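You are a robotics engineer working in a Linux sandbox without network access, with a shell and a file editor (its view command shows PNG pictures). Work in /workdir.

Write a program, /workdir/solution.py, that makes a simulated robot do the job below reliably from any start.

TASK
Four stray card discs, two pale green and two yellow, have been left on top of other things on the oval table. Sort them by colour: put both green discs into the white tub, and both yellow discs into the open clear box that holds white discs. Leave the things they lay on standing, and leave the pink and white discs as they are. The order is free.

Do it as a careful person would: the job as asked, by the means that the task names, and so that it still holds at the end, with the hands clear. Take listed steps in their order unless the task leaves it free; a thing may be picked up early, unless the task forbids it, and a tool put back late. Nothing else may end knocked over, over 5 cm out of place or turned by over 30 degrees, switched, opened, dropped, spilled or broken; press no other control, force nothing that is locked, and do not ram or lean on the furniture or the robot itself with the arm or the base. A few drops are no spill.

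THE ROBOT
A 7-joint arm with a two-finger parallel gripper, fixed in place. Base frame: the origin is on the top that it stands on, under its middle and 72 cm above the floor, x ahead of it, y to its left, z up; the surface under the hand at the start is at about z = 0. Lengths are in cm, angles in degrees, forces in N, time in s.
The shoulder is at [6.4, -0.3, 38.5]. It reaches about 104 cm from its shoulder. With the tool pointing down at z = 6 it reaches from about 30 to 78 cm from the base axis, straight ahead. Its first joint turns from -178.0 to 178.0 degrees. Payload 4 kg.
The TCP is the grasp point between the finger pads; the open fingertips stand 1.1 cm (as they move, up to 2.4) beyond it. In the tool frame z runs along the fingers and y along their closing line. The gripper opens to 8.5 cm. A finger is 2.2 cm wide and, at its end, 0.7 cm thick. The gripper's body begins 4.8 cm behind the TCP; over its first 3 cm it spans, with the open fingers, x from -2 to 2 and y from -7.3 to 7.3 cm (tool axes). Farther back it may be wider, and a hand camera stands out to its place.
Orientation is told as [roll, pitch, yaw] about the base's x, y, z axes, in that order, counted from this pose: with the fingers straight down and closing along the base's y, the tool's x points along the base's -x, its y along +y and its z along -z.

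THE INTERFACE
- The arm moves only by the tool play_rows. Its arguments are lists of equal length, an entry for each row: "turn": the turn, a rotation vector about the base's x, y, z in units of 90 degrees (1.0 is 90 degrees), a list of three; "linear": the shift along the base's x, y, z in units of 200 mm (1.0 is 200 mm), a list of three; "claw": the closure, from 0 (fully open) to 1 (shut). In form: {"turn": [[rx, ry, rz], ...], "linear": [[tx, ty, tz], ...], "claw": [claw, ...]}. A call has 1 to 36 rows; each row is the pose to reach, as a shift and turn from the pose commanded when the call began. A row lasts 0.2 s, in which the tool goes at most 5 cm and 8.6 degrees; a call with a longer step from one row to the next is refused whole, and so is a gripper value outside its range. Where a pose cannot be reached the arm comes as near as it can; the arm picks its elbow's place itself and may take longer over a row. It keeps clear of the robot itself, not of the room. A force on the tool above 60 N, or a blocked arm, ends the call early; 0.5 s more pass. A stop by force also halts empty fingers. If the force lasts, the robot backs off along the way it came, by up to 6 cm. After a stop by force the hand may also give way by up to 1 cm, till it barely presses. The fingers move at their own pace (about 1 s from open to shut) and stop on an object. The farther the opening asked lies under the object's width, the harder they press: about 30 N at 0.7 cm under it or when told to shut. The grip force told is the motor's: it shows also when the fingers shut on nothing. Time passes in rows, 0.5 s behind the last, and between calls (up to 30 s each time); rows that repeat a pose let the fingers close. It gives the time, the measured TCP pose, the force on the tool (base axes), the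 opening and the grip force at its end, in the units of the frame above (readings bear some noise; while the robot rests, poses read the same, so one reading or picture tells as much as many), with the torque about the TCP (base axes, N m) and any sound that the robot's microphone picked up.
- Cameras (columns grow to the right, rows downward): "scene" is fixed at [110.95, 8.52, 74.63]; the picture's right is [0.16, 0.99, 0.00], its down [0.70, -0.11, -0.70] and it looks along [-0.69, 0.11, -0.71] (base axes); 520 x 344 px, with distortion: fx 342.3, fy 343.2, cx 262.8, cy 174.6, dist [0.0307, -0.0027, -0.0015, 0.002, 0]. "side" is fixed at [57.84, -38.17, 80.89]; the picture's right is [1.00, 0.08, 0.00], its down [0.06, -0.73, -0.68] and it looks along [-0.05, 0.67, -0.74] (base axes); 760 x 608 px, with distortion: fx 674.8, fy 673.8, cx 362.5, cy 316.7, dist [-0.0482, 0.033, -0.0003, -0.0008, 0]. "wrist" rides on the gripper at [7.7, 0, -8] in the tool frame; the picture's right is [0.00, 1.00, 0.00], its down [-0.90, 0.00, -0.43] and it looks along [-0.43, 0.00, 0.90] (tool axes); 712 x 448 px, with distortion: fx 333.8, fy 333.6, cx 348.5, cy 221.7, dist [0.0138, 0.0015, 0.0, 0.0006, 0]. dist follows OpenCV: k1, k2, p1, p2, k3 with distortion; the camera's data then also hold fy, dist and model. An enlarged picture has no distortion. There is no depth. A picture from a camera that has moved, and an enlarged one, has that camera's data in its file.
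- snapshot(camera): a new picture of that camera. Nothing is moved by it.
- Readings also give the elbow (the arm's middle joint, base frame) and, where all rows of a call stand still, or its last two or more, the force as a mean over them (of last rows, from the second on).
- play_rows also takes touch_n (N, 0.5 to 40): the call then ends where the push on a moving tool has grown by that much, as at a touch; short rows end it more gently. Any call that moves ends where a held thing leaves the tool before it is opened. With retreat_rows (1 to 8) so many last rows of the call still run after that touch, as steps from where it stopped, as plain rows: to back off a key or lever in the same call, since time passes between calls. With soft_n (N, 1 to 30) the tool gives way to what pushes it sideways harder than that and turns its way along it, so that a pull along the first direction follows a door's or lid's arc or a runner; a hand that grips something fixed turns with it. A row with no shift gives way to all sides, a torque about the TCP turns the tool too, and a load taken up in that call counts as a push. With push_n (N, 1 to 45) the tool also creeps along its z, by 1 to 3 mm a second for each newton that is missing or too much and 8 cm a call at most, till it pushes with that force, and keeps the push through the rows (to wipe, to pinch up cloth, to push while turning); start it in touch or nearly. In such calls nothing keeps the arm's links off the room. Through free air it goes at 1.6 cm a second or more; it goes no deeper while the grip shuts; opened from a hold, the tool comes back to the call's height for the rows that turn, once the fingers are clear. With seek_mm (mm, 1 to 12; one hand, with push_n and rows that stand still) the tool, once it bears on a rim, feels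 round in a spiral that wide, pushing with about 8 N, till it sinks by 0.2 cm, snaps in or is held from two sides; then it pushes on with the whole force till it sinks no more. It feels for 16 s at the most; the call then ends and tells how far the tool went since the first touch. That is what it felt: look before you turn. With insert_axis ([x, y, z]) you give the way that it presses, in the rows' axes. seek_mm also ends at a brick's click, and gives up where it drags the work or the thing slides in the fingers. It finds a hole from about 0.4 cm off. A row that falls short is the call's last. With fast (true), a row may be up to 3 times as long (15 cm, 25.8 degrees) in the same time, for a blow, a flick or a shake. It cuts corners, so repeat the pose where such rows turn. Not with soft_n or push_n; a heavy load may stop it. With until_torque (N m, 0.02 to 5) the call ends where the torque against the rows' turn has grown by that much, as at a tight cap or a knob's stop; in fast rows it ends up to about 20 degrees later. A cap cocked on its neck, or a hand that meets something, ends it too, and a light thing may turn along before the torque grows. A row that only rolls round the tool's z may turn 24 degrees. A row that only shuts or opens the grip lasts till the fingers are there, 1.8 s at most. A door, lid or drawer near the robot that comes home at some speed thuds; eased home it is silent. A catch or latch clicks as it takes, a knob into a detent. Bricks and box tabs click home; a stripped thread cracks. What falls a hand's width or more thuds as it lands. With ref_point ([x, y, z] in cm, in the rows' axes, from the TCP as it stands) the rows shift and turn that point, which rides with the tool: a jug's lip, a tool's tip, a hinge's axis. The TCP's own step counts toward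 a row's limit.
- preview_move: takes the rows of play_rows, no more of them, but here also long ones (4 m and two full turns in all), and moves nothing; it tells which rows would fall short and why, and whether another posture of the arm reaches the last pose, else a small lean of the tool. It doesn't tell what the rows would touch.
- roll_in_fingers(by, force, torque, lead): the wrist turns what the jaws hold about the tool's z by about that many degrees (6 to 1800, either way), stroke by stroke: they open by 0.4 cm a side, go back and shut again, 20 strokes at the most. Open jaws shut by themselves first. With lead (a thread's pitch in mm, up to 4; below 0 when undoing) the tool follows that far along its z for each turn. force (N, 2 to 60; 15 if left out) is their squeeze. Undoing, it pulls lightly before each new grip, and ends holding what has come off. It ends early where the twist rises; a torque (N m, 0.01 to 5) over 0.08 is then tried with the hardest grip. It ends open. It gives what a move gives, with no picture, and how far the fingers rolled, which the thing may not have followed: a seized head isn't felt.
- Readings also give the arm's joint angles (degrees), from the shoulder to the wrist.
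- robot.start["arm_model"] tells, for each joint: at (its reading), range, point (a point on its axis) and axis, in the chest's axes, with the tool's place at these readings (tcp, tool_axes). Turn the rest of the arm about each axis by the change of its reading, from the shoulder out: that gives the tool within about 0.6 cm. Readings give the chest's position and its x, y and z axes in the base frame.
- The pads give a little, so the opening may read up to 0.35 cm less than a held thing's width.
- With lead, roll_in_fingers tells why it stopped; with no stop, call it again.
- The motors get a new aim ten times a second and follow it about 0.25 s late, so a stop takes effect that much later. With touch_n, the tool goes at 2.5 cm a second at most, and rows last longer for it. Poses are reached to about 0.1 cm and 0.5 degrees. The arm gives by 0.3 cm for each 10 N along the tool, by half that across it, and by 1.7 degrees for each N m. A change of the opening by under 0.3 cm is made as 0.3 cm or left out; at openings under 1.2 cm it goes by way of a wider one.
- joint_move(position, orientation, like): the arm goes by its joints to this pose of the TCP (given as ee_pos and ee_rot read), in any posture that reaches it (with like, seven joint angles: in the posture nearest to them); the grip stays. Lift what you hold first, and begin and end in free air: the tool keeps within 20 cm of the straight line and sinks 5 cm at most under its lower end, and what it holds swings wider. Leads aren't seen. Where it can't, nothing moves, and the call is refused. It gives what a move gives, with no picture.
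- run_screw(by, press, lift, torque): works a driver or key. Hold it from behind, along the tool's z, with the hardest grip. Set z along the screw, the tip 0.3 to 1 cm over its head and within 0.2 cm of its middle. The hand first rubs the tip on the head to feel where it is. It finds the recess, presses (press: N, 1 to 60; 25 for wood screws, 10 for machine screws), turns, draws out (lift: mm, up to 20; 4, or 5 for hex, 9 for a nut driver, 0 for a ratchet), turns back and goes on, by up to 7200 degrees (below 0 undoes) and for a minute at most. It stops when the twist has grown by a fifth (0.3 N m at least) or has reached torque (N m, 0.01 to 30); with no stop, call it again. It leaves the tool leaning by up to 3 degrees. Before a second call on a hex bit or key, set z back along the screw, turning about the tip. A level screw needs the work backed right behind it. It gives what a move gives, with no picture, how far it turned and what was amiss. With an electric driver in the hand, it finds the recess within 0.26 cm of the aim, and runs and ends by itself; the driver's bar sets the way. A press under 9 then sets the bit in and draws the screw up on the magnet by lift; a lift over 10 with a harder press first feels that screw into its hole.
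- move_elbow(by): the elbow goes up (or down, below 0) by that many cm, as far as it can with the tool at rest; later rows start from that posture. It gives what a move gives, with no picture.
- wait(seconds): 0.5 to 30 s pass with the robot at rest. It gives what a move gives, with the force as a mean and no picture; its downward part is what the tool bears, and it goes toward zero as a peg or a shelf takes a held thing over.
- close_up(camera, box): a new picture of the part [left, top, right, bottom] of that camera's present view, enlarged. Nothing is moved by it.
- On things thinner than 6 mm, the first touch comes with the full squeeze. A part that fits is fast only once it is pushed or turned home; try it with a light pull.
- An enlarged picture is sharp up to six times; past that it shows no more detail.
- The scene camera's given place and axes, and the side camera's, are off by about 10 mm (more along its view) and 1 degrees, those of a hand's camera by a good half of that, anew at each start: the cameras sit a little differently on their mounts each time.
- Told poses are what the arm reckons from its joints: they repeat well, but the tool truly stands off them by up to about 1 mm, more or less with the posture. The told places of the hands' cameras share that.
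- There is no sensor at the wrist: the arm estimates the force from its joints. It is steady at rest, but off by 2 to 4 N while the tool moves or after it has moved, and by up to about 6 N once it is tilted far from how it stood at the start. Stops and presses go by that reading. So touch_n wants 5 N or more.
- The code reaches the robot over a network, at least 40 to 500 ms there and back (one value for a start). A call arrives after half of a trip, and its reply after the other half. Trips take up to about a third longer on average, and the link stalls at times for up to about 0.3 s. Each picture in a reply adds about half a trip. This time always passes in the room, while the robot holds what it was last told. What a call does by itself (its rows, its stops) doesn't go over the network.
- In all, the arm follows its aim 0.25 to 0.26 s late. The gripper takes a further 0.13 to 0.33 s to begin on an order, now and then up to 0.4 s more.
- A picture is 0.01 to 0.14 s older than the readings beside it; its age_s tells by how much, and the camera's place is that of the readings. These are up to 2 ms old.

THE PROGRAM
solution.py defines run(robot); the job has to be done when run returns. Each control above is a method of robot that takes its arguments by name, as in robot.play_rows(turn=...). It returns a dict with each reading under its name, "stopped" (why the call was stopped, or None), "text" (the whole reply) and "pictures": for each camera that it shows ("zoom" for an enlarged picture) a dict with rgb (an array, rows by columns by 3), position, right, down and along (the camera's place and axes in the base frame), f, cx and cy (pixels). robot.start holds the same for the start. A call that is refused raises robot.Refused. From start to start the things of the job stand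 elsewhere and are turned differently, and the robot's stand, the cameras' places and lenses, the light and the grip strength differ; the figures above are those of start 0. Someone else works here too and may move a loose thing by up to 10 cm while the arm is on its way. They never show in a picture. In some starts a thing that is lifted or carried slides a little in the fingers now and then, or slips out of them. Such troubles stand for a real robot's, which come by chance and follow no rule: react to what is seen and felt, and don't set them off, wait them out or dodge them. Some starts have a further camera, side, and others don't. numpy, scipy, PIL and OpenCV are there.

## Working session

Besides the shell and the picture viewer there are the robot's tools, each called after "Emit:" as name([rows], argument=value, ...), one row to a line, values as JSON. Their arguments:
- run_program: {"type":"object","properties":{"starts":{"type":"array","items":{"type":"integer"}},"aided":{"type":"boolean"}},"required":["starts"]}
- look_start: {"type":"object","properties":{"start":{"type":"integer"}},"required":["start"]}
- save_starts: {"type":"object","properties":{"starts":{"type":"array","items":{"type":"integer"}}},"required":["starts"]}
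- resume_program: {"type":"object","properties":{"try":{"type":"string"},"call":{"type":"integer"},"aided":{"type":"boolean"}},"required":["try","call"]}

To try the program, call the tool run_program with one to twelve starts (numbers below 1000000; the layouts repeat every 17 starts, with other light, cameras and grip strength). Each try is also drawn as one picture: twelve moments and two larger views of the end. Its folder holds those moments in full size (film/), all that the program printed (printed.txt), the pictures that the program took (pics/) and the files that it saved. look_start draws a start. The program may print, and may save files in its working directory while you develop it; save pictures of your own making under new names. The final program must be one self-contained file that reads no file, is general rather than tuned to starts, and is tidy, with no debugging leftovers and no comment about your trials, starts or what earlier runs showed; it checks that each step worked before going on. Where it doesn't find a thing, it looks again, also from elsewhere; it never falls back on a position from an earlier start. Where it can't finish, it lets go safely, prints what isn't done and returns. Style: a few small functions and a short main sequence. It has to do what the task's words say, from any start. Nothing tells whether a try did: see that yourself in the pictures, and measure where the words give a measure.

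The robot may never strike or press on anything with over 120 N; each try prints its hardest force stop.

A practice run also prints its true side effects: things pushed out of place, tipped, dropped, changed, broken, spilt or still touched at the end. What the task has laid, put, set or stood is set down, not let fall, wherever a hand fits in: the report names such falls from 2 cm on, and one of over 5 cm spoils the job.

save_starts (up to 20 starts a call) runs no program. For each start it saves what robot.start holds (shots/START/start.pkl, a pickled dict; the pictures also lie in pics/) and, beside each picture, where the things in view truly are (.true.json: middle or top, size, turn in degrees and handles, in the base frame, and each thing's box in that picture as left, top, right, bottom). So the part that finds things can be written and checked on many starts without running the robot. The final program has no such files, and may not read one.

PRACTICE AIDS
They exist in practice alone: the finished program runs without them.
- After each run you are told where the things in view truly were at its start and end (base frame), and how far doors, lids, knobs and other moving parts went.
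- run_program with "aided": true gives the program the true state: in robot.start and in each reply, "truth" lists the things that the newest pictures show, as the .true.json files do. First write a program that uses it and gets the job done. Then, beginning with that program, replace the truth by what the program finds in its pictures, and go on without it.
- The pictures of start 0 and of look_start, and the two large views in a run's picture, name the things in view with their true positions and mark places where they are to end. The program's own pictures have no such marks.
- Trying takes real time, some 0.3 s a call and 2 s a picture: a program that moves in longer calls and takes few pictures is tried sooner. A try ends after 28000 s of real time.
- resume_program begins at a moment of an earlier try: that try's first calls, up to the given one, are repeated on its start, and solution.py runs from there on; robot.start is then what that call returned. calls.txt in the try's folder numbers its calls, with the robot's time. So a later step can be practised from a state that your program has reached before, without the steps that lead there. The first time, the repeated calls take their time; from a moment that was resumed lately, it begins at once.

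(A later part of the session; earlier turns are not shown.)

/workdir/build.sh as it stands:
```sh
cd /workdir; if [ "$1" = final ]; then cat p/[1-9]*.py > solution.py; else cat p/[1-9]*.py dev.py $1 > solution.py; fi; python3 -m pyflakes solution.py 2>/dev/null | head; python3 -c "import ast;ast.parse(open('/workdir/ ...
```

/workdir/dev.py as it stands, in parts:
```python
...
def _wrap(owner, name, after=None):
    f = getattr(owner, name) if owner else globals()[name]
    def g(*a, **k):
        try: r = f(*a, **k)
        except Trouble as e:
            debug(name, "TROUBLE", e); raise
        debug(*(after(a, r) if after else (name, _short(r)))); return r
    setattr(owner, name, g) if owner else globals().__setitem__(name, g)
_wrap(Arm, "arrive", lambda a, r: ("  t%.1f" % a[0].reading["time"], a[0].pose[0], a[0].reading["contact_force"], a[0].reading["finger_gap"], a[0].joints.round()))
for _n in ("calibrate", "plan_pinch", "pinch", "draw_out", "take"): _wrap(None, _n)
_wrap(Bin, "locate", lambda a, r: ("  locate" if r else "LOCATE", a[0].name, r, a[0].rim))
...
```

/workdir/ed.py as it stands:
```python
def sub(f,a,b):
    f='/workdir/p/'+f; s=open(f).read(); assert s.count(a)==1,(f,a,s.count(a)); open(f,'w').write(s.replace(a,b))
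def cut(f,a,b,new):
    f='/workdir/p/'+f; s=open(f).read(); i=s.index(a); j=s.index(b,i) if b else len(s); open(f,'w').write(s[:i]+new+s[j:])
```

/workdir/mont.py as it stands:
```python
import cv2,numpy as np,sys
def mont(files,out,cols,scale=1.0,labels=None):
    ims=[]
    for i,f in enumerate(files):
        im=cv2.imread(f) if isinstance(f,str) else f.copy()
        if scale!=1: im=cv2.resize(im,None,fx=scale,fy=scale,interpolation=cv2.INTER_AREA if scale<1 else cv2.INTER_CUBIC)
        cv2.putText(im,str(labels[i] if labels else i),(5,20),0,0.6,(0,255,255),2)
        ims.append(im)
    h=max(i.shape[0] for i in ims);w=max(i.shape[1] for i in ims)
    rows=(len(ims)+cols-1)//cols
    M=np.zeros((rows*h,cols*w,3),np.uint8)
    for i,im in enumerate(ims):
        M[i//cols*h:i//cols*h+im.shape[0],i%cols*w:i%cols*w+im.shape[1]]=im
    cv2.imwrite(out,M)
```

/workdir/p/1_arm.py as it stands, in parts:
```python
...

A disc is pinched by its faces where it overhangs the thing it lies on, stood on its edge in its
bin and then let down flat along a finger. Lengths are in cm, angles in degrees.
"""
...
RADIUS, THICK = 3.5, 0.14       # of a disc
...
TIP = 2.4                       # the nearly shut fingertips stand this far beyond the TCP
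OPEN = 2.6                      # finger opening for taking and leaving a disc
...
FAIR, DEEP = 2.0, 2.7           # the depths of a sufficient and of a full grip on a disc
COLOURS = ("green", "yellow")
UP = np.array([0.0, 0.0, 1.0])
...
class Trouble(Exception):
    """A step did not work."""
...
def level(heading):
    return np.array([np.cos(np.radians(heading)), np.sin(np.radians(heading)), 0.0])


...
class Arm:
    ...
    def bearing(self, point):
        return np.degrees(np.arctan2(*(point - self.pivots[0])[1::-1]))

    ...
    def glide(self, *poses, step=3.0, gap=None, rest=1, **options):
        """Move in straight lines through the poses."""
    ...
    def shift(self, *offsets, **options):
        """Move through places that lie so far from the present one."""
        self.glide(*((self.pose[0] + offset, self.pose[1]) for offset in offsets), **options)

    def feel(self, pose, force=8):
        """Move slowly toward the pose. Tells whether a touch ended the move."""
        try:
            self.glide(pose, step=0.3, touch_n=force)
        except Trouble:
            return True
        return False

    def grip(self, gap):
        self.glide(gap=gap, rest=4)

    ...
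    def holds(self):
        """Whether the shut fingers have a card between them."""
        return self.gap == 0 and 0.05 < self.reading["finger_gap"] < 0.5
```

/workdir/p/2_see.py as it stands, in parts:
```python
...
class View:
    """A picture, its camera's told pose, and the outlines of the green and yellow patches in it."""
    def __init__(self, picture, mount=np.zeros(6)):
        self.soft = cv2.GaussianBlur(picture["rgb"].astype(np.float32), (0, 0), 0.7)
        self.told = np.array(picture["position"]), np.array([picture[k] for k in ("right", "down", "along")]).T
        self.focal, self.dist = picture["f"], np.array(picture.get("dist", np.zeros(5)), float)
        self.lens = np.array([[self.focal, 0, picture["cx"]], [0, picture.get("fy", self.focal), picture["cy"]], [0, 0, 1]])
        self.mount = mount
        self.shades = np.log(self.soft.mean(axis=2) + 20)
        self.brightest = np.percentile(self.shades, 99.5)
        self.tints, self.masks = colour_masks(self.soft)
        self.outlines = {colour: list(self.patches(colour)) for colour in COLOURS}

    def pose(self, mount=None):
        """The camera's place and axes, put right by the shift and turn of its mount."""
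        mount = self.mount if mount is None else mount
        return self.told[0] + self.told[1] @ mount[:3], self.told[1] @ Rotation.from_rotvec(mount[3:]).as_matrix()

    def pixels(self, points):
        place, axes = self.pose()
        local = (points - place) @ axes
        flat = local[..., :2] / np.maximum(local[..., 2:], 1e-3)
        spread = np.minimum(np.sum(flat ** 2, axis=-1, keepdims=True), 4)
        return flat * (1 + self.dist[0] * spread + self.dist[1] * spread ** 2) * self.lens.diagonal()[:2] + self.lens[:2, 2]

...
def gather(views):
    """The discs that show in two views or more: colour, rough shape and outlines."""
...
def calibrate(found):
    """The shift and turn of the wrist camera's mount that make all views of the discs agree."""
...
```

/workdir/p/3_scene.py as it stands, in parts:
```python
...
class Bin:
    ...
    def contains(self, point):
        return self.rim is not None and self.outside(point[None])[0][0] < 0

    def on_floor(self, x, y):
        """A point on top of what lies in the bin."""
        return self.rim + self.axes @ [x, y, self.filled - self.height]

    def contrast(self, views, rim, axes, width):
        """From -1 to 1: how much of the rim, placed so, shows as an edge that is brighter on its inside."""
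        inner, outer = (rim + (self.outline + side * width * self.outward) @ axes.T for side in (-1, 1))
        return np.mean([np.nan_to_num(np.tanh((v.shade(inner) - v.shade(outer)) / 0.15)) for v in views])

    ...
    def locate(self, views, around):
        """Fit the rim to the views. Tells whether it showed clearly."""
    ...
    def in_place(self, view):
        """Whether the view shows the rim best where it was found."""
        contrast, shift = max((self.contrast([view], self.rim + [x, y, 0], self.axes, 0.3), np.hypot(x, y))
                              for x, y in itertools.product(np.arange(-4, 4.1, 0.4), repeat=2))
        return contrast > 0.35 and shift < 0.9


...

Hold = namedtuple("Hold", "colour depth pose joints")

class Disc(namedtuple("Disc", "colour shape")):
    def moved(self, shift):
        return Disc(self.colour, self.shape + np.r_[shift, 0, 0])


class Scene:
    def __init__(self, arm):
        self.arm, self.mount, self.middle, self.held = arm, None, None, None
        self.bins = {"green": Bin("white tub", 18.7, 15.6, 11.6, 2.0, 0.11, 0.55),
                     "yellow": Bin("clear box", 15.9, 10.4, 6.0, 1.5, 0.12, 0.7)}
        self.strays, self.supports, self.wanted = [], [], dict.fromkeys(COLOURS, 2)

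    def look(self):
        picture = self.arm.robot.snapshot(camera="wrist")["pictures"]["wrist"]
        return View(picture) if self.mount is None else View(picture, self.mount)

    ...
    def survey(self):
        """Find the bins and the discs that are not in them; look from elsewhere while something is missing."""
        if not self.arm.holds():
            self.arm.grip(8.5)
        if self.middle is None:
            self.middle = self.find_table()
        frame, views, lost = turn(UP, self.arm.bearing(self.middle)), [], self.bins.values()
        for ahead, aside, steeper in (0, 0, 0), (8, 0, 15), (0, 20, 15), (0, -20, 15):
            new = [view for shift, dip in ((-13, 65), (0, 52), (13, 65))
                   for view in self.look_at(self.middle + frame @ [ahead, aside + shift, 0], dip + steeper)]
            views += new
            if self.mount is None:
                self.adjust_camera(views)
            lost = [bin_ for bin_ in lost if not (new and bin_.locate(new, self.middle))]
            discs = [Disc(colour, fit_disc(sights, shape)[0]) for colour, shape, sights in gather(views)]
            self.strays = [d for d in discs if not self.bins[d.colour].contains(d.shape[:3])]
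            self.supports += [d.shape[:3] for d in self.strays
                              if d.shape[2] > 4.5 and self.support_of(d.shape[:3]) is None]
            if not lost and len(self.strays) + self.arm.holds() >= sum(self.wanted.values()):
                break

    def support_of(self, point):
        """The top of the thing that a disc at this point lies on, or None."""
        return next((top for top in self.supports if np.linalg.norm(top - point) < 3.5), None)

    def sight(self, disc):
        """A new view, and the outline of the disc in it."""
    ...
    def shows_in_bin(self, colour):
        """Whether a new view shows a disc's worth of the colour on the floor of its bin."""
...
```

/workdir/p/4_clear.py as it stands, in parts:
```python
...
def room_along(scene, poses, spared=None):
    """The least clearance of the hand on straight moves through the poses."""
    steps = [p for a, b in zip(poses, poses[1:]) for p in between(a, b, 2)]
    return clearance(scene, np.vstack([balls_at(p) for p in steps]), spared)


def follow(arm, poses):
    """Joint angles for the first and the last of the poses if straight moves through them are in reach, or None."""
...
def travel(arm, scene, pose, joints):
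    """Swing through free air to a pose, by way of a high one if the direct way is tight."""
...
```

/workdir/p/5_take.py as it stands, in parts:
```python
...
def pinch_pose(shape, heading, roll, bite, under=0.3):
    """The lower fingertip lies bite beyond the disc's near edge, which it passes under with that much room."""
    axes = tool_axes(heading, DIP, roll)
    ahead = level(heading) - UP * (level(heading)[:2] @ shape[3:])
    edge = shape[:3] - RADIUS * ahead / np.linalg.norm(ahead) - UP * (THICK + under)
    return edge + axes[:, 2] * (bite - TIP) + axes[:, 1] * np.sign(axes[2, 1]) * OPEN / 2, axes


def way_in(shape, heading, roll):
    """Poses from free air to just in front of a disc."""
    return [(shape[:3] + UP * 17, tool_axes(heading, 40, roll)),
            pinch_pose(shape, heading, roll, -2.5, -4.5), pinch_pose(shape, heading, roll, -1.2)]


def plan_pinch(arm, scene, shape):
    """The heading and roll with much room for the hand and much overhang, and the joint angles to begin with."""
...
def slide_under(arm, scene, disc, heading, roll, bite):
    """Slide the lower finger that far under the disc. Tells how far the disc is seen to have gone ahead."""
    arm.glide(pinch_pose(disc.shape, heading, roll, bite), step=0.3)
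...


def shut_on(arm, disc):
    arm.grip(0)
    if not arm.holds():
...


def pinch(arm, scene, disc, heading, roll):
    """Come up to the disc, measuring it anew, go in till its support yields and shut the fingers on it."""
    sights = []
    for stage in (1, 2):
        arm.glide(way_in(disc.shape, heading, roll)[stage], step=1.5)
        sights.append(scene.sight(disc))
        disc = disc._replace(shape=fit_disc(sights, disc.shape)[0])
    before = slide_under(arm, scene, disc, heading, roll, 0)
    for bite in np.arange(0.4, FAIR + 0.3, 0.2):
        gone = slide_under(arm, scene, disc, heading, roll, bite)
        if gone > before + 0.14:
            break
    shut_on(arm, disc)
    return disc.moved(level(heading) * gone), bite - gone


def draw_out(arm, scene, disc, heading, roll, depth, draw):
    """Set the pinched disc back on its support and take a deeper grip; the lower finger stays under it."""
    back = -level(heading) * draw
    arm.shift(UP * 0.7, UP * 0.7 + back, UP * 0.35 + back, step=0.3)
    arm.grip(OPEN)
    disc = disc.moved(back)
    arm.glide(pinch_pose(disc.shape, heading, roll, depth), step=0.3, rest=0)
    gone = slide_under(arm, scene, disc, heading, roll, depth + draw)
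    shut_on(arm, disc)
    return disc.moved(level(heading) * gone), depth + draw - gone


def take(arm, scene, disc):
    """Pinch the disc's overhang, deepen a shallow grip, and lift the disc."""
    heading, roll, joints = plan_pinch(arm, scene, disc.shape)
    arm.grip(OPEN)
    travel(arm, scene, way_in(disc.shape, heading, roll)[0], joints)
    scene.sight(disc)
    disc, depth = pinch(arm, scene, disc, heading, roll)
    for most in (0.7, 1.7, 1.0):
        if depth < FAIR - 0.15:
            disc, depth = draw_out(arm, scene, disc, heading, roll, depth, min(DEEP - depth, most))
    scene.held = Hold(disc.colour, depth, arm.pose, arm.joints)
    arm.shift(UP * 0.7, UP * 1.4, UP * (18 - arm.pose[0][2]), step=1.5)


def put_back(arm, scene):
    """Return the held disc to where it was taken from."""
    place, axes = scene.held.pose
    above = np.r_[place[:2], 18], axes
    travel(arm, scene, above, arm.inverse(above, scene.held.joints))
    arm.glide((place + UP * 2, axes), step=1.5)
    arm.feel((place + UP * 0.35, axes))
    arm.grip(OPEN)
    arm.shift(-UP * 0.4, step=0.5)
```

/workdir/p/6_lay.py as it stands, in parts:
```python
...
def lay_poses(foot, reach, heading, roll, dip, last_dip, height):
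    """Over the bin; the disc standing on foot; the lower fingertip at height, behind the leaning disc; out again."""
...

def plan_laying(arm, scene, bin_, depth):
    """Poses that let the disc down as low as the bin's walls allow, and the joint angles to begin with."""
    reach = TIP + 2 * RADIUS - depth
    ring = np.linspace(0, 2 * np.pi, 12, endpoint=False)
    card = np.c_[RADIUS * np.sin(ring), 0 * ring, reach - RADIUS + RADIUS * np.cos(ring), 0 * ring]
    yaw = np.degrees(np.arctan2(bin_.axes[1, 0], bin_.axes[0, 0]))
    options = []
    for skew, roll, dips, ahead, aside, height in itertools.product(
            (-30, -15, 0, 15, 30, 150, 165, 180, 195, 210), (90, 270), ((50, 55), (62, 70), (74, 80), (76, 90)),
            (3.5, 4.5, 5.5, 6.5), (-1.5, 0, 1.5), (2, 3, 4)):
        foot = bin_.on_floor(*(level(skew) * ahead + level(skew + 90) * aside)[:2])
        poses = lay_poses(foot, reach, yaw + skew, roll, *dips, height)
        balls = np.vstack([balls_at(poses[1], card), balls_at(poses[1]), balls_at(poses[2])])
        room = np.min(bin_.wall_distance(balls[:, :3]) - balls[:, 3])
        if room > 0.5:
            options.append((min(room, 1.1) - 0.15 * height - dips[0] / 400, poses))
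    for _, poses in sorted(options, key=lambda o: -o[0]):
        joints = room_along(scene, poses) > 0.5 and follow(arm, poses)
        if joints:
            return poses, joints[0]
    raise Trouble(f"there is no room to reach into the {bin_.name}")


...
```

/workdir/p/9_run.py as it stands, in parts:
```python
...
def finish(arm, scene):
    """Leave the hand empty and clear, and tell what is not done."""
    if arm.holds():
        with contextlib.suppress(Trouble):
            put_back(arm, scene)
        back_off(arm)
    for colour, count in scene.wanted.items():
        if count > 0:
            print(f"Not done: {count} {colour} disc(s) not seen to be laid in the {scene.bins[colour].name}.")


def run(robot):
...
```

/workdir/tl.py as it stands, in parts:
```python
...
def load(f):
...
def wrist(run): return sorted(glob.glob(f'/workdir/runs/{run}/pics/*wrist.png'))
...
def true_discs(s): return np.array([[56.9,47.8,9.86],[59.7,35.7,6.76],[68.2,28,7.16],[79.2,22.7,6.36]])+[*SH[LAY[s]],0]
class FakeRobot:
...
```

```bash
cd /workdir && python3 - <<'E'
from ed import *
cut('5_take.py','    before = slide_under(arm, scene, disc, heading, roll, 0)','def draw_out','''    before = [slide_under(arm, scene, disc, heading, roll, 0)]
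    for bite in np.arange(0.4, FAIR + 0.1, 0.2):
        gone = slide_under(arm, scene, disc, heading, roll, bite)
        if gone > np.median(before) + 0.15:
            break
        before.append(gone)
    shut_on(arm, disc)
    return disc.moved(level(heading) * gone), bite - gone


''')
sub('5_take.py','if depth < FAIR - 0.15:','if depth < FAIR - 0.3:')
E
cat > f1.py <<'E'

# fault injection
_take0, _lay0, _init0 = take, lay, Scene.__init__
N = {"take": 0, "lay": 0}
def take(arm, scene, disc):
    N["take"] += 1
    if N["take"] == 1: disc = disc.moved(np.array([-4., -5, 0])); scene.supports.append(disc.shape[:3])
    _take0(arm, scene, disc)
def lay(arm, scene):
    N["lay"] += 1
    b = scene.bins[scene.held.colour]
    if N["lay"] in (1, 4): b.rim = b.rim + ([3, 5, 0] if N["lay"] == 1 else [-1.2, -1, 0])
    if N["lay"] == 6: scene.wanted["green"] += 1
    if N["lay"] >= 6: raise Trouble("injected")
    _lay0(arm, scene)
E
sh build.sh f1.py
```

```text
826 solution.py
```

Emit:
run_program(starts=[39,41], aided=true)

```text
start 39: the program ran to its end; ended at 425 s after 191 calls; force stops 0; side effects: none; picture: runs/030_start39/film.png
truly, at the start (base frame, cm): card disc middle [75.7, 19.1, 6.3], turned -45.0 degrees; purple-seal clip box middle [56.7, -4.8, 3.4], turned -39.0 degrees; card disc middle [64.7, 24.4, 7.1], turned -45.0 degrees; card disc middle [56.2, 32.2, 6.7], turned -45.0 degrees; storage tub middle [29.8, 41.1, 5.8], turned -32.0 degrees; card disc middle [53.4, 44.2, 9.8], turned -45.0 degrees; card disc middle [40.5, 16.3, 0.5], turned 33.0 degrees; card disc middle [37.8, 20.1, 0.6], turned -29.0 degrees; card disc middle [37.4, 18.4, 0.5], turned 176.0 degrees; card disc middle [41.3, 13.1, 0.3], turned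 -49.0 degrees; card disc middle [40.3, 21.9, 0.2], turned 115.0 degrees; card disc middle [42.5, 10.4, 0.7], turned 123.0 degrees; card disc middle [46.5, 14.1, 0.3], turned 47.0 degrees; card disc middle [44.4, 9.5, 0.7], turned -178.0 degrees; card disc middle [48.5, 18.9, 0.2], turned -82.0 degrees; card disc middle [37.1, 13.9, 0.2], turned 179.0 degrees
truly, at the end (base frame, cm): card disc middle [75.7, 19.1, 6.3], turned -45.0 degrees; purple-seal clip box middle [56.7, -4.8, 3.4], turned -39.0 degrees; card disc middle [55.1, -2.7, 1.0], turned 76.0 degrees; card disc middle [30.2, 42.7, 0.5], turned -70.0 degrees; storage tub middle [29.8, 41.1, 5.8], turned -32.0 degrees; card disc middle [30.2, 42.6, 0.7], turned 125.0 degrees; glue stick cap middle [53.4, 44.2, 8.3], turned -45.0 degrees
truly, parts that move: dial turns from 0 (shut) to 355 (open) degrees: 0 at the start, 0 to 0 on the way, 0 at the end; purple lid two-dot clip turns from 90 (shut) to 0 (open) degrees: -5 at the start, -5 to -5 on the way, -5 at the end; purple lid one-dot clip turns from 90 (shut) to 0 (open) degrees: -4 at the start, -4 to -4 on the way, -4 at the end; purple lid four-dot clip turns from 90 (shut) to 0 (open) degrees: 6 at the start, 6 to 6 on the way, 6 at the end; purple lid three-dot clip turns from 90 (shut) to 0 (open) degrees: 12 at the start, 12 to 12 on the way, 12 at the end
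Trouble: a yellow disc is no longer where it was.
Trouble: the clear box is no longer where it was.
Trouble: the white tub is no longer where it was.
Trouble: there is no room to reach a disc.
Trouble: there is no room to reach a disc.
Trouble: there is no room to reach a disc.
Trouble: there is no room to reach a disc.
Trouble: there is no room to reach a disc.
Trouble: there is no room to reach a disc.
Not done: 1 yellow disc(s) not seen to be laid in the clear box.

start 41: the program ran to its end; ended at 336 s after 193 calls; force stops 0; side effects: none; picture: runs/030_start41/film.png
truly, at the start (base frame, cm): card disc middle [72.1, 22.7, 6.3], turned -45.0 degrees; purple-seal clip box middle [53.2, -1.3, 3.4], turned -39.0 degrees; card disc middle [61.2, 28.0, 7.1], turned -45.0 degrees; card disc middle [52.7, 35.7, 6.7], turned -45.0 degrees; storage tub middle [26.2, 44.6, 5.8], turned -32.0 degrees; card disc middle [49.8, 47.7, 9.8], turned -45.0 degrees; card disc middle [40.8, 13.0, 0.7], turned -178.0 degrees; card disc middle [49.7, 11.7, 0.2], turned 63.0 degrees; card disc middle [41.3, 13.1, 0.6], turned -75.0 degrees; card disc middle [42.9, 17.7, 0.3], turned 47.0 degrees; card disc middle [47.4, 11.3, 0.1], turned 36.0 degrees; card disc middle [45.7, 19.1, 0.1], turned -180.0 degrees; card disc middle [39.0, 13.9, 0.7], turned 123.0 degrees; card disc middle [54.3, 14.9, 0.2], turned -90.0 degrees; card disc middle [45.0, 22.4, 0.2], turned -82.0 degrees; card disc middle [48.8, 23.7, 0.3], turned -126.0 degrees
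truly, at the end (base frame, cm): card disc middle [72.1, 22.7, 6.3], turned -45.0 degrees; purple-seal clip box middle [53.2, -1.3, 3.4], turned -39.0 degrees; card disc middle [51.4, 1.0, 1.0], turned 75.0 degrees; card disc middle [27.4, 46.0, 0.5], turned -72.0 degrees; storage tub middle [26.2, 44.6, 5.8], turned -32.0 degrees; card disc middle [26.9, 46.2, 0.7], turned 127.0 degrees
truly, parts that move: dial turns from 0 (shut) to 355 (open) degrees: 0 at the start, 0 to 0 on the way, 0 at the end; purple lid two-dot clip turns from 90 (shut) to 0 (open) degrees: -5 at the start, -5 to -5 on the way, -5 at the end; purple lid one-dot clip turns from 90 (shut) to 0 (open) degrees: -4 at the start, -4 to -4 on the way, -4 at the end; purple lid four-dot clip turns from 90 (shut) to 0 (open) degrees: 6 at the start, 6 to 6 on the way, 6 at the end; purple lid three-dot clip turns from 90 (shut) to 0 (open) degrees: 12 at the start, 12 to 12 on the way, 12 at the end
Trouble: a yellow disc is no longer where it was.
Trouble: the clear box is no longer where it was.
Trouble: the white tub is no longer where it was.
Trouble: there is no room to reach a disc.
Trouble: there is no room to reach a disc.
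Trouble: there is no room to reach a disc.
Trouble: there is no room to reach a disc.
Trouble: there is no room to reach a disc.
Trouble: there is no room to reach a disc.
Not done: 1 yellow disc(s) not seen to be laid in the clear box.
```

```bash
cd /workdir && python3 - <<'E'
from ed import *
sub('3_scene.py','''        self.strays, self.supports, self.wanted = [], [], dict.fromkeys(COLOURS, 2)''','''        self.strays, self.wanted = [], dict.fromkeys(COLOURS, 2)
        self.supports, self.emptied = [], []    # tops of the things under the discs; those that a disc was taken from''')
sub('3_scene.py','''            self.supports += [d.shape[:3] for d in self.strays
                              if d.shape[2] > 4.5 and self.support_of(d.shape[:3]) is None]''','''            self.supports = list(self.emptied)
            self.supports += [d.shape[:3] for d in self.strays
                              if d.shape[2] > 4.5 and self.support_of(d.shape[:3]) is None]''')
sub('5_take.py','''    disc, depth = pinch(arm, scene, disc, heading, roll)
''','''    support = scene.support_of(disc.shape[:3])
    disc, depth = pinch(arm, scene, disc, heading, roll)
    if not any(top is support for top in scene.emptied):
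        scene.emptied.append(support)
''')
E
sh build.sh f1.py
```

```text
831 solution.py
```

Emit:
run_program(starts=[39,40], aided=true)

```text
start 39: the program ran to its end; ended at 688 s after 313 calls; force stops 0; side effects: none; picture: runs/031_start39/film.png
truly, at the start (base frame, cm): card disc middle [75.7, 19.1, 6.3], turned -45.0 degrees; purple-seal clip box middle [56.7, -4.8, 3.4], turned -39.0 degrees; card disc middle [64.7, 24.4, 7.1], turned -45.0 degrees; card disc middle [56.2, 32.2, 6.7], turned -45.0 degrees; storage tub middle [29.8, 41.1, 5.8], turned -32.0 degrees; card disc middle [53.4, 44.2, 9.8], turned -45.0 degrees; card disc middle [40.5, 16.3, 0.5], turned 33.0 degrees; card disc middle [37.8, 20.1, 0.6], turned -29.0 degrees; card disc middle [37.4, 18.4, 0.5], turned 176.0 degrees; card disc middle [41.3, 13.1, 0.3], turned -49.0 degrees; card disc middle [40.3, 21.9, 0.2], turned 115.0 degrees; card disc middle [42.5, 10.4, 0.7], turned 123.0 degrees; card disc middle [46.5, 14.1, 0.3], turned 47.0 degrees; card disc middle [44.4, 9.5, 0.7], turned -178.0 degrees; card disc middle [48.5, 18.9, 0.2], turned -82.0 degrees; card disc middle [37.1, 13.9, 0.2], turned 179.0 degrees
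truly, at the end (base frame, cm): card disc middle [70.7, 15.4, 0.1], turned -47.0 degrees; purple-seal clip box middle [56.8, -4.8, 3.4], turned -39.0 degrees; card disc middle [59.6, -7.0, 1.3], turned 27.0 degrees; card disc middle [30.1, 42.8, 0.5], turned -70.0 degrees; storage tub middle [29.8, 41.1, 5.8], turned -32.0 degrees; card disc middle [30.6, 42.9, 0.7], turned 125.0 degrees; dial middle [76.0, 19.4, 4.8], turned to 0.2 degrees (shut 0.0, open 355.0); ball of twine middle [64.7, 24.4, 3.5], turned -45.0 degrees; purple lid two-dot clip middle [67.1, 9.1, 0.9], turned to -5.0 degrees (shut 90.0, open 0.0); kitchen timer middle [76.0, 19.4, 1.7], turned -45.0 degrees; purple lid one-dot clip middle [78.4, 9.4, 0.9], turned to -4.0 degrees (shut 90.0, open 0.0); clip lid middle [71.0, 3.9, 0.5], turned 37.0 degrees; card disc middle [57.8, 11.4, 0.2], turned -90.0 degrees; purple lid four-dot clip middle [74.9, -1.3, 0.7], turned to 6.0 degrees (shut 90.0, open 0.0); purple lid three-dot clip middle [63.7, -1.7, 0.6], turned to 12.0 degrees (shut 90.0, open 0.0); card disc middle [53.2, 8.2, 0.2], turned 63.0 degrees
truly, parts that move: dial turns from 0 (shut) to 355 (open) degrees: 0 at the start, 0 to 1.1 on the way, 0.2 at the end; purple lid two-dot clip turns from 90 (shut) to 0 (open) degrees: -5 at the start, -5 to -5 on the way, -5 at the end; purple lid one-dot clip turns from 90 (shut) to 0 (open) degrees: -4 at the start, -4 to -4 on the way, -4 at the end; purple lid four-dot clip turns from 90 (shut) to 0 (open) degrees: 6 at the start, 6 to 6 on the way, 6 at the end; purple lid three-dot clip turns from 90 (shut) to 0 (open) degrees: 12 at the start, 12 to 12 on the way, 12 at the end
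Trouble: a yellow disc is no longer where it was.
Trouble: the clear box is no longer where it was.
Trouble: the white tub is no longer where it was.
Trouble: injected.
Trouble: injected.
Trouble: injected.
Trouble: injected.
Trouble: injected.
Trouble: injected.
Not done: 1 green disc(s) not seen to be laid in the white tub.
Not done: 1 yellow disc(s) not seen to be laid in the clear box.

start 40: the program ran to its end; ended at 569 s after 317 calls; force stops 0; side effects: none; picture: runs/031_start40/film.png
truly, at the start (base frame, cm): card disc middle [79.2, 22.6, 6.3], turned -45.0 degrees; purple-seal clip box middle [60.3, -1.3, 3.4], turned -39.0 degrees; card disc middle [68.2, 27.9, 7.1], turned -45.0 degrees; card disc middle [59.8, 35.7, 6.7], turned -45.0 degrees; storage tub middle [33.3, 44.6, 5.8], turned -32.0 degrees; card disc middle [56.9, 47.7, 9.8], turned -45.0 degrees; card disc middle [47.9, 13.0, 0.7], turned -178.0 degrees; card disc middle [50.0, 17.7, 0.3], turned 47.0 degrees; card disc middle [48.4, 13.1, 0.6], turned -75.0 degrees; card disc middle [46.1, 13.9, 0.7], turned 123.0 degrees; card disc middle [52.8, 19.1, 0.1], turned -180.0 degrees; card disc middle [52.1, 22.4, 0.2], turned -82.0 degrees; card disc middle [44.0, 19.8, 0.5], turned 33.0 degrees; card disc middle [44.9, 16.6, 0.3], turned -49.0 degrees; card disc middle [55.8, 23.7, 0.3], turned -126.0 degrees; card disc middle [56.7, 11.7, 0.2], turned 63.0 degrees
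truly, at the end (base frame, cm): card disc middle [75.8, 20.3, 3.0], turned -48.0 degrees; purple-seal clip box middle [60.3, -1.3, 3.4], turned -39.0 degrees; card disc middle [63.3, -3.1, 1.2], turned 13.0 degrees; card disc middle [34.2, 46.2, 0.5], turned -62.0 degrees; storage tub middle [33.3, 44.6, 5.8], turned -32.0 degrees; card disc middle [33.9, 46.5, 0.7], turned 124.0 degrees; dial middle [79.7, 22.8, 4.8], turned to 0.1 degrees (shut 0.0, open 355.0); ball of twine middle [68.2, 27.9, 3.5], turned -45.0 degrees; purple lid two-dot clip middle [70.7, 12.6, 0.9], turned to -5.0 degrees (shut 90.0, open 0.0); kitchen timer middle [79.7, 22.8, 1.7], turned -45.0 degrees; purple lid one-dot clip middle [81.9, 12.9, 0.9], turned to -4.0 degrees (shut 90.0, open 0.0); card disc middle [61.4, 14.9, 0.2], turned -90.0 degrees; clip lid middle [74.6, 7.4, 0.5], turned 37.0 degrees; card disc middle [55.8, 23.7, 0.3], turned -126.0 degrees; card disc middle [56.7, 11.7, 0.2], turned 63.0 degrees; purple lid three-dot clip middle [67.2, 1.8, 0.6], turned to 12.0 degrees (shut 90.0, open 0.0)
truly, parts that move: dial turns from 0 (shut) to 355 (open) degrees: 0 at the start, 0 to 0.1 on the way, 0.1 at the end; purple lid two-dot clip turns from 90 (shut) to 0 (open) degrees: -5 at the start, -5 to -5 on the way, -5 at the end; purple lid one-dot clip turns from 90 (shut) to 0 (open) degrees: -4 at the start, -4 to -4 on the way, -4 at the end; purple lid four-dot clip turns from 90 (shut) to 0 (open) degrees: 6 at the start, 6 to 6 on the way, 6 at the end; purple lid three-dot clip turns from 90 (shut) to 0 (open) degrees: 12 at the start, 12 to 12 on the way, 12 at the end
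Trouble: a yellow disc is no longer where it was.
Trouble: the clear box is no longer where it was.
Trouble: the white tub is no longer where it was.
Trouble: injected.
Trouble: injected.
Trouble: injected.
Trouble: injected.
Trouble: injected.
Trouble: injected.
Not done: 1 green disc(s) not seen to be laid in the white tub.
Not done: 1 yellow disc(s) not seen to be laid in the clear box.
```

```bash
cd /workdir && python3 - <<'E'
from ed import *
cut('5_take.py','\n\ndef put_back',None,'\n')
sub('5_take.py','scene.held = Hold(disc.colour, depth, arm.pose, arm.joints)','scene.held = Hold(disc.colour, TIP + 2 * RADIUS - depth, support)')
sub('3_scene.py','Hold = namedtuple("Hold", "colour depth pose joints")','Hold = namedtuple("Hold", "colour reach support")     # reach: from the TCP to the held disc\'s far edge')
sub('6_lay.py','''def plan_laying(arm, scene, bin_, depth):
    """Poses that let the disc down as low as the bin's walls allow, and the joint angles to begin with."""
    reach = TIP + 2 * RADIUS - depth
    ring =''','''def first_reachable(arm, scene, choices, where):
    """The first list of poses that the hand can go through, and the joint angles to begin with."""
    for poses in choices:
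        joints = room_along(scene, poses) > 0.5 and follow(arm, poses)
        if joints:
            return poses, joints[0]
    raise Trouble(f"there is no room to lay a disc {where}")


def plan_laying(arm, scene, bin_, reach):
    """Poses that let the disc down as low as the bin's walls allow, and the joint angles to begin with."""
    ring =''')
cut('6_lay.py','    for _, poses in sorted(options',None,'''    choices = [poses for _, poses in sorted(options, key=lambda o: -o[0])]
    return first_reachable(arm, scene, choices, f"in the {bin_.name}")


def let_down(arm, stand, low, out):
    """Stand the held disc on its edge, then let it down along the lower finger."""
    arm.glide((stand[0] + UP * 2, stand[1]), step=1.5, rest=0)
    arm.feel(stand)
    if not arm.holds():
        raise Trouble("a disc slipped out of the fingers")
    arm.grip(OPEN)
    arm.glide(low, step=0.6)
    arm.glide(out, step=2)


def lay(arm, scene):
    """Lay the held disc in its bin and see that it is there."""
    colour, bin_ = scene.held.colour, scene.bins[scene.held.colour]
    (over, *poses), joints = plan_laying(arm, scene, bin_, scene.held.reach)
    travel(arm, scene, over, joints)
    if not bin_.in_place(scene.look()):
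        raise Trouble(f"the {bin_.name} is no longer where it was")
    let_down(arm, *poses)
    if not scene.shows_in_bin(colour):
        raise Trouble(f"no {colour} disc shows in the {bin_.name}")
    scene.wanted[colour] -= 1


def set_aside(arm, scene):
    """Lay the held disc on the table, in front of the thing that it lay on."""
    base = scene.held.support * [1, 1, 0]
    headings = arm.bearing(base) + np.array([0, 20, -20, 40, -40])
    choices = [lay_poses(base - 6 * level(heading), scene.held.reach, heading, roll, 62, 70, 2)
               for heading in headings for roll in (90, 270)]
    (over, *poses), joints = first_reachable(arm, scene, choices, "on the table")
    travel(arm, scene, over, joints)
    let_down(arm, *poses)


''')
sub('9_run.py','put_back(arm, scene)','set_aside(arm, scene)')
E
cat > f2.py <<'E'

_lay0 = lay
N = {"lay": 0}
def lay(arm, scene):
    N["lay"] += 1
    if N["lay"] > 0:
        scene.survey = lambda: None
        raise Trouble("injected")
    _lay0(arm, scene)
E
sh build.sh f2.py
```

```text
836 solution.py
```

Emit:
run_program(starts=[40], aided=true)

```text
start 40: the program ran to its end; ended at 105 s after 52 calls; force stops 0; side effects: none; picture: runs/032_start40/film.png
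truly, at the start (base frame, cm): card disc middle [79.2, 22.6, 6.3], turned -45.0 degrees; purple-seal clip box middle [60.3, -1.3, 3.4], turned -39.0 degrees; card disc middle [68.2, 27.9, 7.1], turned -45.0 degrees; card disc middle [59.8, 35.7, 6.7], turned -45.0 degrees; storage tub middle [33.3, 44.6, 5.8], turned -32.0 degrees; card disc middle [56.9, 47.7, 9.8], turned -45.0 degrees; card disc middle [47.9, 13.0, 0.7], turned -178.0 degrees; card disc middle [50.0, 17.7, 0.3], turned 47.0 degrees; card disc middle [48.4, 13.1, 0.6], turned -75.0 degrees; card disc middle [46.1, 13.9, 0.7], turned 123.0 degrees; card disc middle [52.8, 19.1, 0.1], turned -180.0 degrees; card disc middle [52.1, 22.4, 0.2], turned -82.0 degrees; card disc middle [44.0, 19.8, 0.5], turned 33.0 degrees; card disc middle [44.9, 16.6, 0.3], turned -49.0 degrees; card disc middle [55.8, 23.7, 0.3], turned -126.0 degrees; card disc middle [56.7, 11.7, 0.2], turned 63.0 degrees
truly, at the end (base frame, cm): card disc middle [70.3, 19.7, 0.1], turned -54.0 degrees; purple-seal clip box middle [60.3, -1.3, 3.4], turned -39.0 degrees; card disc middle [68.2, 27.9, 7.1], turned -45.0 degrees; card disc middle [59.8, 35.7, 6.7], turned -45.0 degrees; storage tub middle [33.3, 44.6, 5.8], turned -32.0 degrees; card disc middle [56.9, 47.7, 9.8], turned -45.0 degrees; ball of twine middle [68.2, 27.9, 3.5], turned -45.0 degrees; dial middle [79.6, 22.8, 4.8], turned to 1.0 degrees (shut 0.0, open 355.0); purple lid two-dot clip middle [70.7, 12.6, 0.9], turned to -5.0 degrees (shut 90.0, open 0.0); card disc middle [61.4, 14.9, 0.2], turned -90.0 degrees; kitchen timer middle [79.6, 22.8, 1.7], turned -45.0 degrees; card disc middle [55.8, 23.7, 0.3], turned -126.0 degrees; card disc middle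 [56.7, 11.7, 0.2], turned 63.0 degrees; clip lid middle [74.6, 7.4, 0.5], turned 37.0 degrees; flask cup middle [60.1, 36.1, 3.3], turned -45.0 degrees; card disc middle [52.8, 19.1, 0.1], turned -180.0 degrees
truly, parts that move: dial turns from 0 (shut) to 355 (open) degrees: 0 at the start, 0 to 1.1 on the way, 1 at the end; purple lid two-dot clip turns from 90 (shut) to 0 (open) degrees: -5 at the start, -5 to -5 on the way, -5 at the end; purple lid one-dot clip turns from 90 (shut) to 0 (open) degrees: -4 at the start, -4 to -4 on the way, -4 at the end; purple lid four-dot clip turns from 90 (shut) to 0 (open) degrees: 6 at the start, 6 to 6 on the way, 6 at the end; purple lid three-dot clip turns from 90 (shut) to 0 (open) degrees: 12 at the start, 12 to 12 on the way, 12 at the end
Trouble: injected.
Trouble: injected.
Trouble: injected.
Trouble: injected.
Trouble: injected.
Trouble: injected.
Trouble: injected.
Trouble: injected.
Trouble: injected.
Trouble: injected.
Trouble: injected.
Trouble: injected.
Not done: 2 green disc(s) not seen to be laid in the white tub.
Not done: 2 yellow disc(s) not seen to be laid in the clear box.
```

```bash
cd /workdir && cat > tv16.py <<'E'
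from tl import *
from multiprocessing import Pool
def one(run):
    s=int(run.split('start')[1]); fs=wrist(run); V=[View(load(f)) for f in fs[1:8]]; m=calibrate(gather(V))
    arm=Arm(FakeRobot(0)); sc=Scene(arm); mid=np.r_[true_discs(s).mean(0)[:2]-[9,5],3]; out=[]
    for v in V: v.mount=m
    for c,b in sc.bins.items():
        ok=b.locate(V[:3],mid); out.append(b.contrast(V[:3],b.rim,b.axes,0.2) if ok else 0)
    ins={c:[] for c in COLOURS}; area={c:[] for c in COLOURS}
    for f in fs[8:]:
        d=json.load(open(f[:-4]+'.json')); p=np.array(d['position'])
        for c,b in sc.bins.items():
            if b.rim is not None and 24<p[2]<40 and np.linalg.norm(p[:2]-b.rim[:2])<16 and d['along'][2]<-0.6:
                v=View(load(f),m)
                ins[c].append(max((b.contrast([v],b.rim+[x,y,0],b.axes,0.3),np.hypot(x,y)) for x,y in itertools.product(np.arange(-1.2,1.3,0.4),repeat=2)))
                pl,ax=v.pose(); A=[0]
                for rays in v.outlines[c]:
                    rays=rays@ax.T; P=pl+rays*((b.on_floor(0,0)[2]-pl[2])/rays[:,2:])
                    if b.contains(P.mean(0)): A.append(cv2.contourArea(P[:,:2].astype(np.float32)))
                area[c].append(max(A))
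    return '%2d loc %.2f %.2f | in '%(s,*out)+' '.join('%.2f/%.1f'%x for c in COLOURS for x in ins[c][::2])+' | area '+' '.join('%d'%x for c in COLOURS for x in area[c][1::2])
with Pool(2) as P: print('\n'.join(P.map(one,[r.split('/')[-1] for r in sorted(glob.glob('runs/028_*')+glob.glob('runs/029_*'))])))
E
python3 tv16.py
```

```text
19 loc 0.87 0.97 | in 0.64/0.0 0.78/0.0 0.79/0.4 0.79/0.4 | area 36 49 33 35
20 loc 0.88 0.98 | in 0.74/0.4 0.73/0.4 0.88/0.0 0.88/0.0 | area 37 41 36 71
22 loc 0.95 0.97 | in 0.77/0.0 0.77/0.0 0.86/0.4 0.79/0.4 | area 36 42 36 71
27 loc 0.76 0.90 | in 0.70/0.4 0.82/0.0 0.92/0.0 0.75/0.0 | area 36 42 38 62
17 loc 0.74 0.97 | in 0.68/0.0 0.70/0.0 0.82/0.0 0.87/0.0 | area 36 37 34 67
18 loc 0.80 0.90 | in 0.72/0.0 0.72/0.0 0.88/0.0 0.87/0.0 | area 36 38 35 36
24 loc 0.82 0.95 | in 0.85/0.0 0.84/0.0 0.98/0.0 0.96/0.4 | area 36 45 38 68
31 loc 0.81 0.97 | in 0.76/0.0 0.73/0.0 0.76/0.0 0.75/0.0 | area 36 40 34 35
32 loc 0.78 0.94 | in 0.59/0.0 0.80/0.0 0.79/0.4 0.92/0.0 | area 36 47 35 64
33 loc 0.75 0.93 | in 0.74/0.0 0.73/0.0 0.82/0.0 0.84/0.0 | area 36 38 35 36
34 loc 0.91 0.97 | in 0.70/0.0 0.72/0.0 0.79/0.0 0.77/0.0 | area 36 41 34 37
35 loc 0.89 0.90 | in 0.66/0.0 0.64/0.0 0.92/0.0 0.92/0.0 | area 36 42 38 40
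36 loc 0.93 0.97 | in 0.64/0.4 0.63/0.4 0.77/0.0 0.74/0.0 | area 36 41 34 38
37 loc 0.76 0.97 | in 0.81/0.0 0.82/0.0 0.92/0.0 0.93/0.0 | area 36 39 37 39
38 loc 0.94 0.91 | in 0.71/0.0 0.71/0.4 0.83/0.0 0.96/0.0 | area 36 42 34 41
 8 loc 0.87 0.97 | in 0.85/0.0 0.65/0.0 0.77/0.0 0.78/0.0 | area 36 49 35 42
```

```bash
cd /workdir && sh build.sh final && awk 'length>120{print FILENAME": "FNR": "length}' solution.py; grep -n "open(\|truth\|debug\|start [0-9]" solution.py; sed -n '/^# -* taking a disc/,/^def lay_poses/p' solution.py; sed -n '/^Hold = /,/def look(self/p' solution.py; sed -n '/def survey/,/def support_of/p' solution.py
```

```text
779 solution.py
solution.py: 189: 124
solution.py: 206: 124
# ---------------------------------------------------------------- taking a disc

def pinch_pose(shape, heading, roll, bite, under=0.3):
    """The lower fingertip lies bite beyond the disc's near edge, which it passes under with that much room."""
    axes = tool_axes(heading, DIP, roll)
    ahead = level(heading) - UP * (level(heading)[:2] @ shape[3:])
    edge = shape[:3] - RADIUS * ahead / np.linalg.norm(ahead) - UP * (THICK + under)
    return edge + axes[:, 2] * (bite - TIP) + axes[:, 1] * np.sign(axes[2, 1]) * OPEN / 2, axes


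def way_in(shape, heading, roll):
    """Poses from free air to just in front of a disc."""
    return [(shape[:3] + UP * 17, tool_axes(heading, 40, roll)),
            pinch_pose(shape, heading, roll, -2.5, -4.5), pinch_pose(shape, heading, roll, -1.2)]


def plan_pinch(arm, scene, shape):
    """The heading and roll with much room for the hand and much overhang, and the joint angles to begin with."""
    support = scene.support_of(shape[:3])
    options = []
    for swerve, roll in itertools.product(range(-60, 61, 10), (90, 270)):
        heading = arm.bearing(shape[:3]) + swerve
        poses = way_in(shape, heading, roll) + [pinch_pose(shape, heading, roll, FAIR)]
        room = room_along(scene, poses, support)
        overhang = (support - shape[:3]) @ level(heading)
        if room > 0.3:
            options.append((min(room, 1.5) + 2 * overhang - abs(swerve - 5) / 30, heading, roll, poses))
    for _, heading, roll, poses in sorted(options, key=lambda o: -o[0]):
        joints = follow(arm, poses)
        if joints and clearance(scene, arm_balls(arm, joints[1]), support) > 0.3:
            return heading, roll, joints[0]
    raise Trouble("there is no room to reach a disc")


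def slide_under(arm, scene, disc, heading, roll, bite):
    """Slide the lower finger that far under the disc. Tells how far the disc is seen to have gone ahead."""
    arm.glide(pinch_pose(disc.shape, heading, roll, bite), step=0.3)
    return (fit_disc([scene.sight(disc)], disc.shape)[0] - disc.shape)[:3] @ level(heading)


def shut_on(arm, disc):
    arm.grip(0)
    if not arm.holds():
        arm.grip(OPEN)
        raise Trouble(f"the fingers missed a {disc.colour} disc")


def pinch(arm, scene, disc, heading, roll):
    """Come up to the disc, measuring it anew, go in till its support yields and shut the fingers on it."""
    sights = []
    for stage in (1, 2):
        arm.glide(way_in(disc.shape, heading, roll)[stage], step=1.5)
        sights.append(scene.sight(disc))
        disc = disc._replace(shape=fit_disc(sights, disc.shape)[0])
    before = [slide_under(arm, scene, disc, heading, roll, 0)]
    for bite in np.arange(0.4, FAIR + 0.1, 0.2):
        gone = slide_under(arm, scene, disc, heading, roll, bite)
        if gone > np.median(before) + 0.15:
            break
        before.append(gone)
    shut_on(arm, disc)
    return disc.moved(level(heading) * gone), bite - gone


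def draw_out(arm, scene, disc, heading, roll, depth, draw):
    """Set the pinched disc back on its support and take a deeper grip; the lower finger stays under it."""
    back = -level(heading) * draw
    arm.shift(UP * 0.7, UP * 0.7 + back, UP * 0.35 + back, step=0.3)
    arm.grip(OPEN)
    disc = disc.moved(back)
    arm.glide(pinch_pose(disc.shape, heading, roll, depth), step=0.3, rest=0)
    gone = slide_under(arm, scene, disc, heading, roll, depth + draw)
    shut_on(arm, disc)
    return disc.moved(level(heading) * gone), depth + draw - gone


def take(arm, scene, disc):
    """Pinch the disc's overhang, deepen a shallow grip, and lift the disc."""
    heading, roll, joints = plan_pinch(arm, scene, disc.shape)
    arm.grip(OPEN)
    travel(arm, scene, way_in(disc.shape, heading, roll)[0], joints)
    scene.sight(disc)
    support = scene.support_of(disc.shape[:3])
    disc, depth = pinch(arm, scene, disc, heading, roll)
    if not any(top is support for top in scene.emptied):
        scene.emptied.append(support)
    for most in (0.7, 1.7, 1.0):
        if depth < FAIR - 0.3:
            disc, depth = draw_out(arm, scene, disc, heading, roll, depth, min(DEEP - depth, most))
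    scene.held = Hold(disc.colour, TIP + 2 * RADIUS - depth, support)
    arm.shift(UP * 0.7, UP * 1.4, UP * (18 - arm.pose[0][2]), step=1.5)

# ---------------------------------------------------------------- laying it down

def lay_poses(foot, reach, heading, roll, dip, last_dip, height):
Hold = namedtuple("Hold", "colour reach support")     # reach: from the TCP to the held disc's far edge


class Disc(namedtuple("Disc", "colour shape")):
    def moved(self, shift):
        return Disc(self.colour, self.shape + np.r_[shift, 0, 0])


class Scene:
    def __init__(self, arm):
        self.arm, self.mount, self.middle, self.held = arm, None, None, None
        self.bins = {"green": Bin("white tub", 18.7, 15.6, 11.6, 2.0, 0.11, 0.55),
                     "yellow": Bin("clear box", 15.9, 10.4, 6.0, 1.5, 0.12, 0.7)}
        self.strays, self.wanted = [], dict.fromkeys(COLOURS, 2)
        self.supports, self.emptied = [], []    # tops of the things under the discs; those that a disc was taken from

    def look(self):
    def survey(self):
        """Find the bins and the discs that are not in them; look from elsewhere while something is missing."""
        if not self.arm.holds():
            self.arm.grip(8.5)
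        if self.middle is None:
            self.middle = self.find_table()
        frame, views, lost = turn(UP, self.arm.bearing(self.middle)), [], self.bins.values()
        for ahead, aside, steeper in (0, 0, 0), (8, 0, 15), (0, 20, 15), (0, -20, 15):
            new = [view for shift, dip in ((-13, 65), (0, 52), (13, 65))
                   for view in self.look_at(self.middle + frame @ [ahead, aside + shift, 0], dip + steeper)]
            views += new
            if self.mount is None:
                self.adjust_camera(views)
            lost = [bin_ for bin_ in lost if not (new and bin_.locate(new, self.middle))]
            discs = [Disc(colour, fit_disc(sights, shape)[0]) for colour, shape, sights in gather(views)]
            self.strays = [d for d in discs if not self.bins[d.colour].contains(d.shape[:3])]
            self.supports = list(self.emptied)
            self.supports += [d.shape[:3] for d in self.strays
                              if d.shape[2] > 4.5 and self.support_of(d.shape[:3]) is None]
            if not lost and len(self.strays) + self.arm.holds() >= sum(self.wanted.values()):
                break

    def support_of(self, point):
```

```bash
cd /workdir && python3 - <<'E'
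from ed import *
cut('5_take.py','def shut_on','def pinch(arm','''def shut_on(arm, scene, disc, depth):
    """Shut the fingers, which reach that deep over the disc, and feel that they have it."""
    scene.held = Hold(disc, depth)
    arm.grip(0)
    if not arm.holds():
        arm.grip(OPEN)
        raise Trouble(f"the fingers missed a {disc.colour} disc")


''')
cut('5_take.py','''    shut_on(arm, disc)
    return disc.moved(level(heading) * gone), bite - gone''',None,'''    shut_on(arm, scene, disc.moved(level(heading) * gone), bite - gone)


def draw_out(arm, scene, heading, roll, draw):
    """Set the pinched disc back on its support and take a deeper grip; the lower finger stays under it."""
    back = -level(heading) * draw
    disc, depth, gone = scene.held.disc.moved(back), scene.held.depth, 0
    arm.shift(UP * 0.7, UP * 0.7 + back, UP * 0.35 + back, step=0.3)
    arm.grip(OPEN)
    with contextlib.suppress(Trouble):      # the disc may lean on the finger now, so the fingers shut in any case
        arm.glide(pinch_pose(disc.shape, heading, roll, depth), step=0.3, rest=0)
        gone = slide_under(arm, scene, disc, heading, roll, depth + draw)
    shut_on(arm, scene, disc.moved(level(heading) * gone), depth + draw - gone)


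def take(arm, scene, disc):
    """Pinch the disc's overhang, deepen a shallow grip, and lift the disc."""
    support = scene.support_of(disc.shape[:3])
    heading, roll, joints = plan_pinch(arm, scene, disc.shape, support)
    arm.grip(OPEN)
    travel(arm, scene, way_in(disc.shape, heading, roll)[0], joints)
    scene.sight(disc)
    pinch(arm, scene, disc, heading, roll)
    if not any(top is support for top in scene.emptied):
        scene.emptied.append(support)
    for most in (0.7, 1.7, 1.0):
        if scene.held.depth < FAIR - 0.3:
            draw_out(arm, scene, heading, roll, min(DEEP - scene.held.depth, most))
    arm.shift(UP * 0.7, UP * 1.4, UP * (18 - arm.pose[0][2]), step=1.5)


''')
sub('5_take.py','def plan_pinch(arm, scene, shape):','def plan_pinch(arm, scene, shape, support):')
sub('5_take.py','''    support = scene.support_of(shape[:3])
    options = []''','''    options = []''')
cut('3_scene.py','Hold = namedtuple','class Scene:','''class Disc(namedtuple("Disc", "colour shape")):
    def moved(self, shift):
        return Disc(self.colour, self.shape + np.r_[shift, 0, 0])


class Hold(namedtuple("Hold", "disc depth")):
    @property
    def reach(self):
        """From the TCP to the held disc's far edge."""
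        return TIP + 2 * RADIUS - self.depth


''')
sub('6_lay.py','colour, bin_ = scene.held.colour, scene.bins[scene.held.colour]','colour = scene.held.disc.colour\n    bin_ = scene.bins[colour]')
sub('6_lay.py','base = scene.held.support * [1, 1, 0]','base = scene.held.disc.shape[:3] * [1, 1, 0]')
sub('2_see.py','''        self.lens = np.array([[self.focal, 0, picture["cx"]], [0, picture.get("fy", self.focal), picture["cy"]], [0, 0, 1]])''','''        self.lens = np.diag([self.focal, picture.get("fy", self.focal), 1.0])
        self.lens[:2, 2] = picture["cx"], picture["cy"]''')
sub('2_see.py','''        return flat * (1 + self.dist[0] * spread + self.dist[1] * spread ** 2) * self.lens.diagonal()[:2] + self.lens[:2, 2]''','''        flat = flat * (1 + self.dist[0] * spread + self.dist[1] * spread ** 2)
        return flat * self.lens.diagonal()[:2] + self.lens[:2, 2]''')
sub('1_arm.py','''A disc is pinched by its faces where it overhangs the thing it lies on, stood on its edge in its
bin and then let down flat along a finger. Lengths are in cm, angles in degrees.''','''A disc is pinched by its faces where it overhangs the thing it lies on, drawn out for a deeper grip,
stood on its edge in its bin and then let down flat along a finger. Lengths are in cm, angles in degrees.''')
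s=open('dev.py').read()
s=s.replace('''"plan_pinch", "pinch", "draw_out", "take"): _wrap(None, _n)''','''"plan_pinch", "take"): _wrap(None, _n)
for _n in ("pinch", "draw_out"): _wrap(None, _n, lambda a, r, _n=_n: (_n, "( %.2f)" % a[1].held.depth))''')
open('dev.py','w').write(s)
E
sh build.sh final; awk 'length>120{print FILENAME": "FNR": "length}' solution.py; python3 -m pyflakes solution.py
```

```text
786 solution.py
python3.13: No module named pyflakes
```

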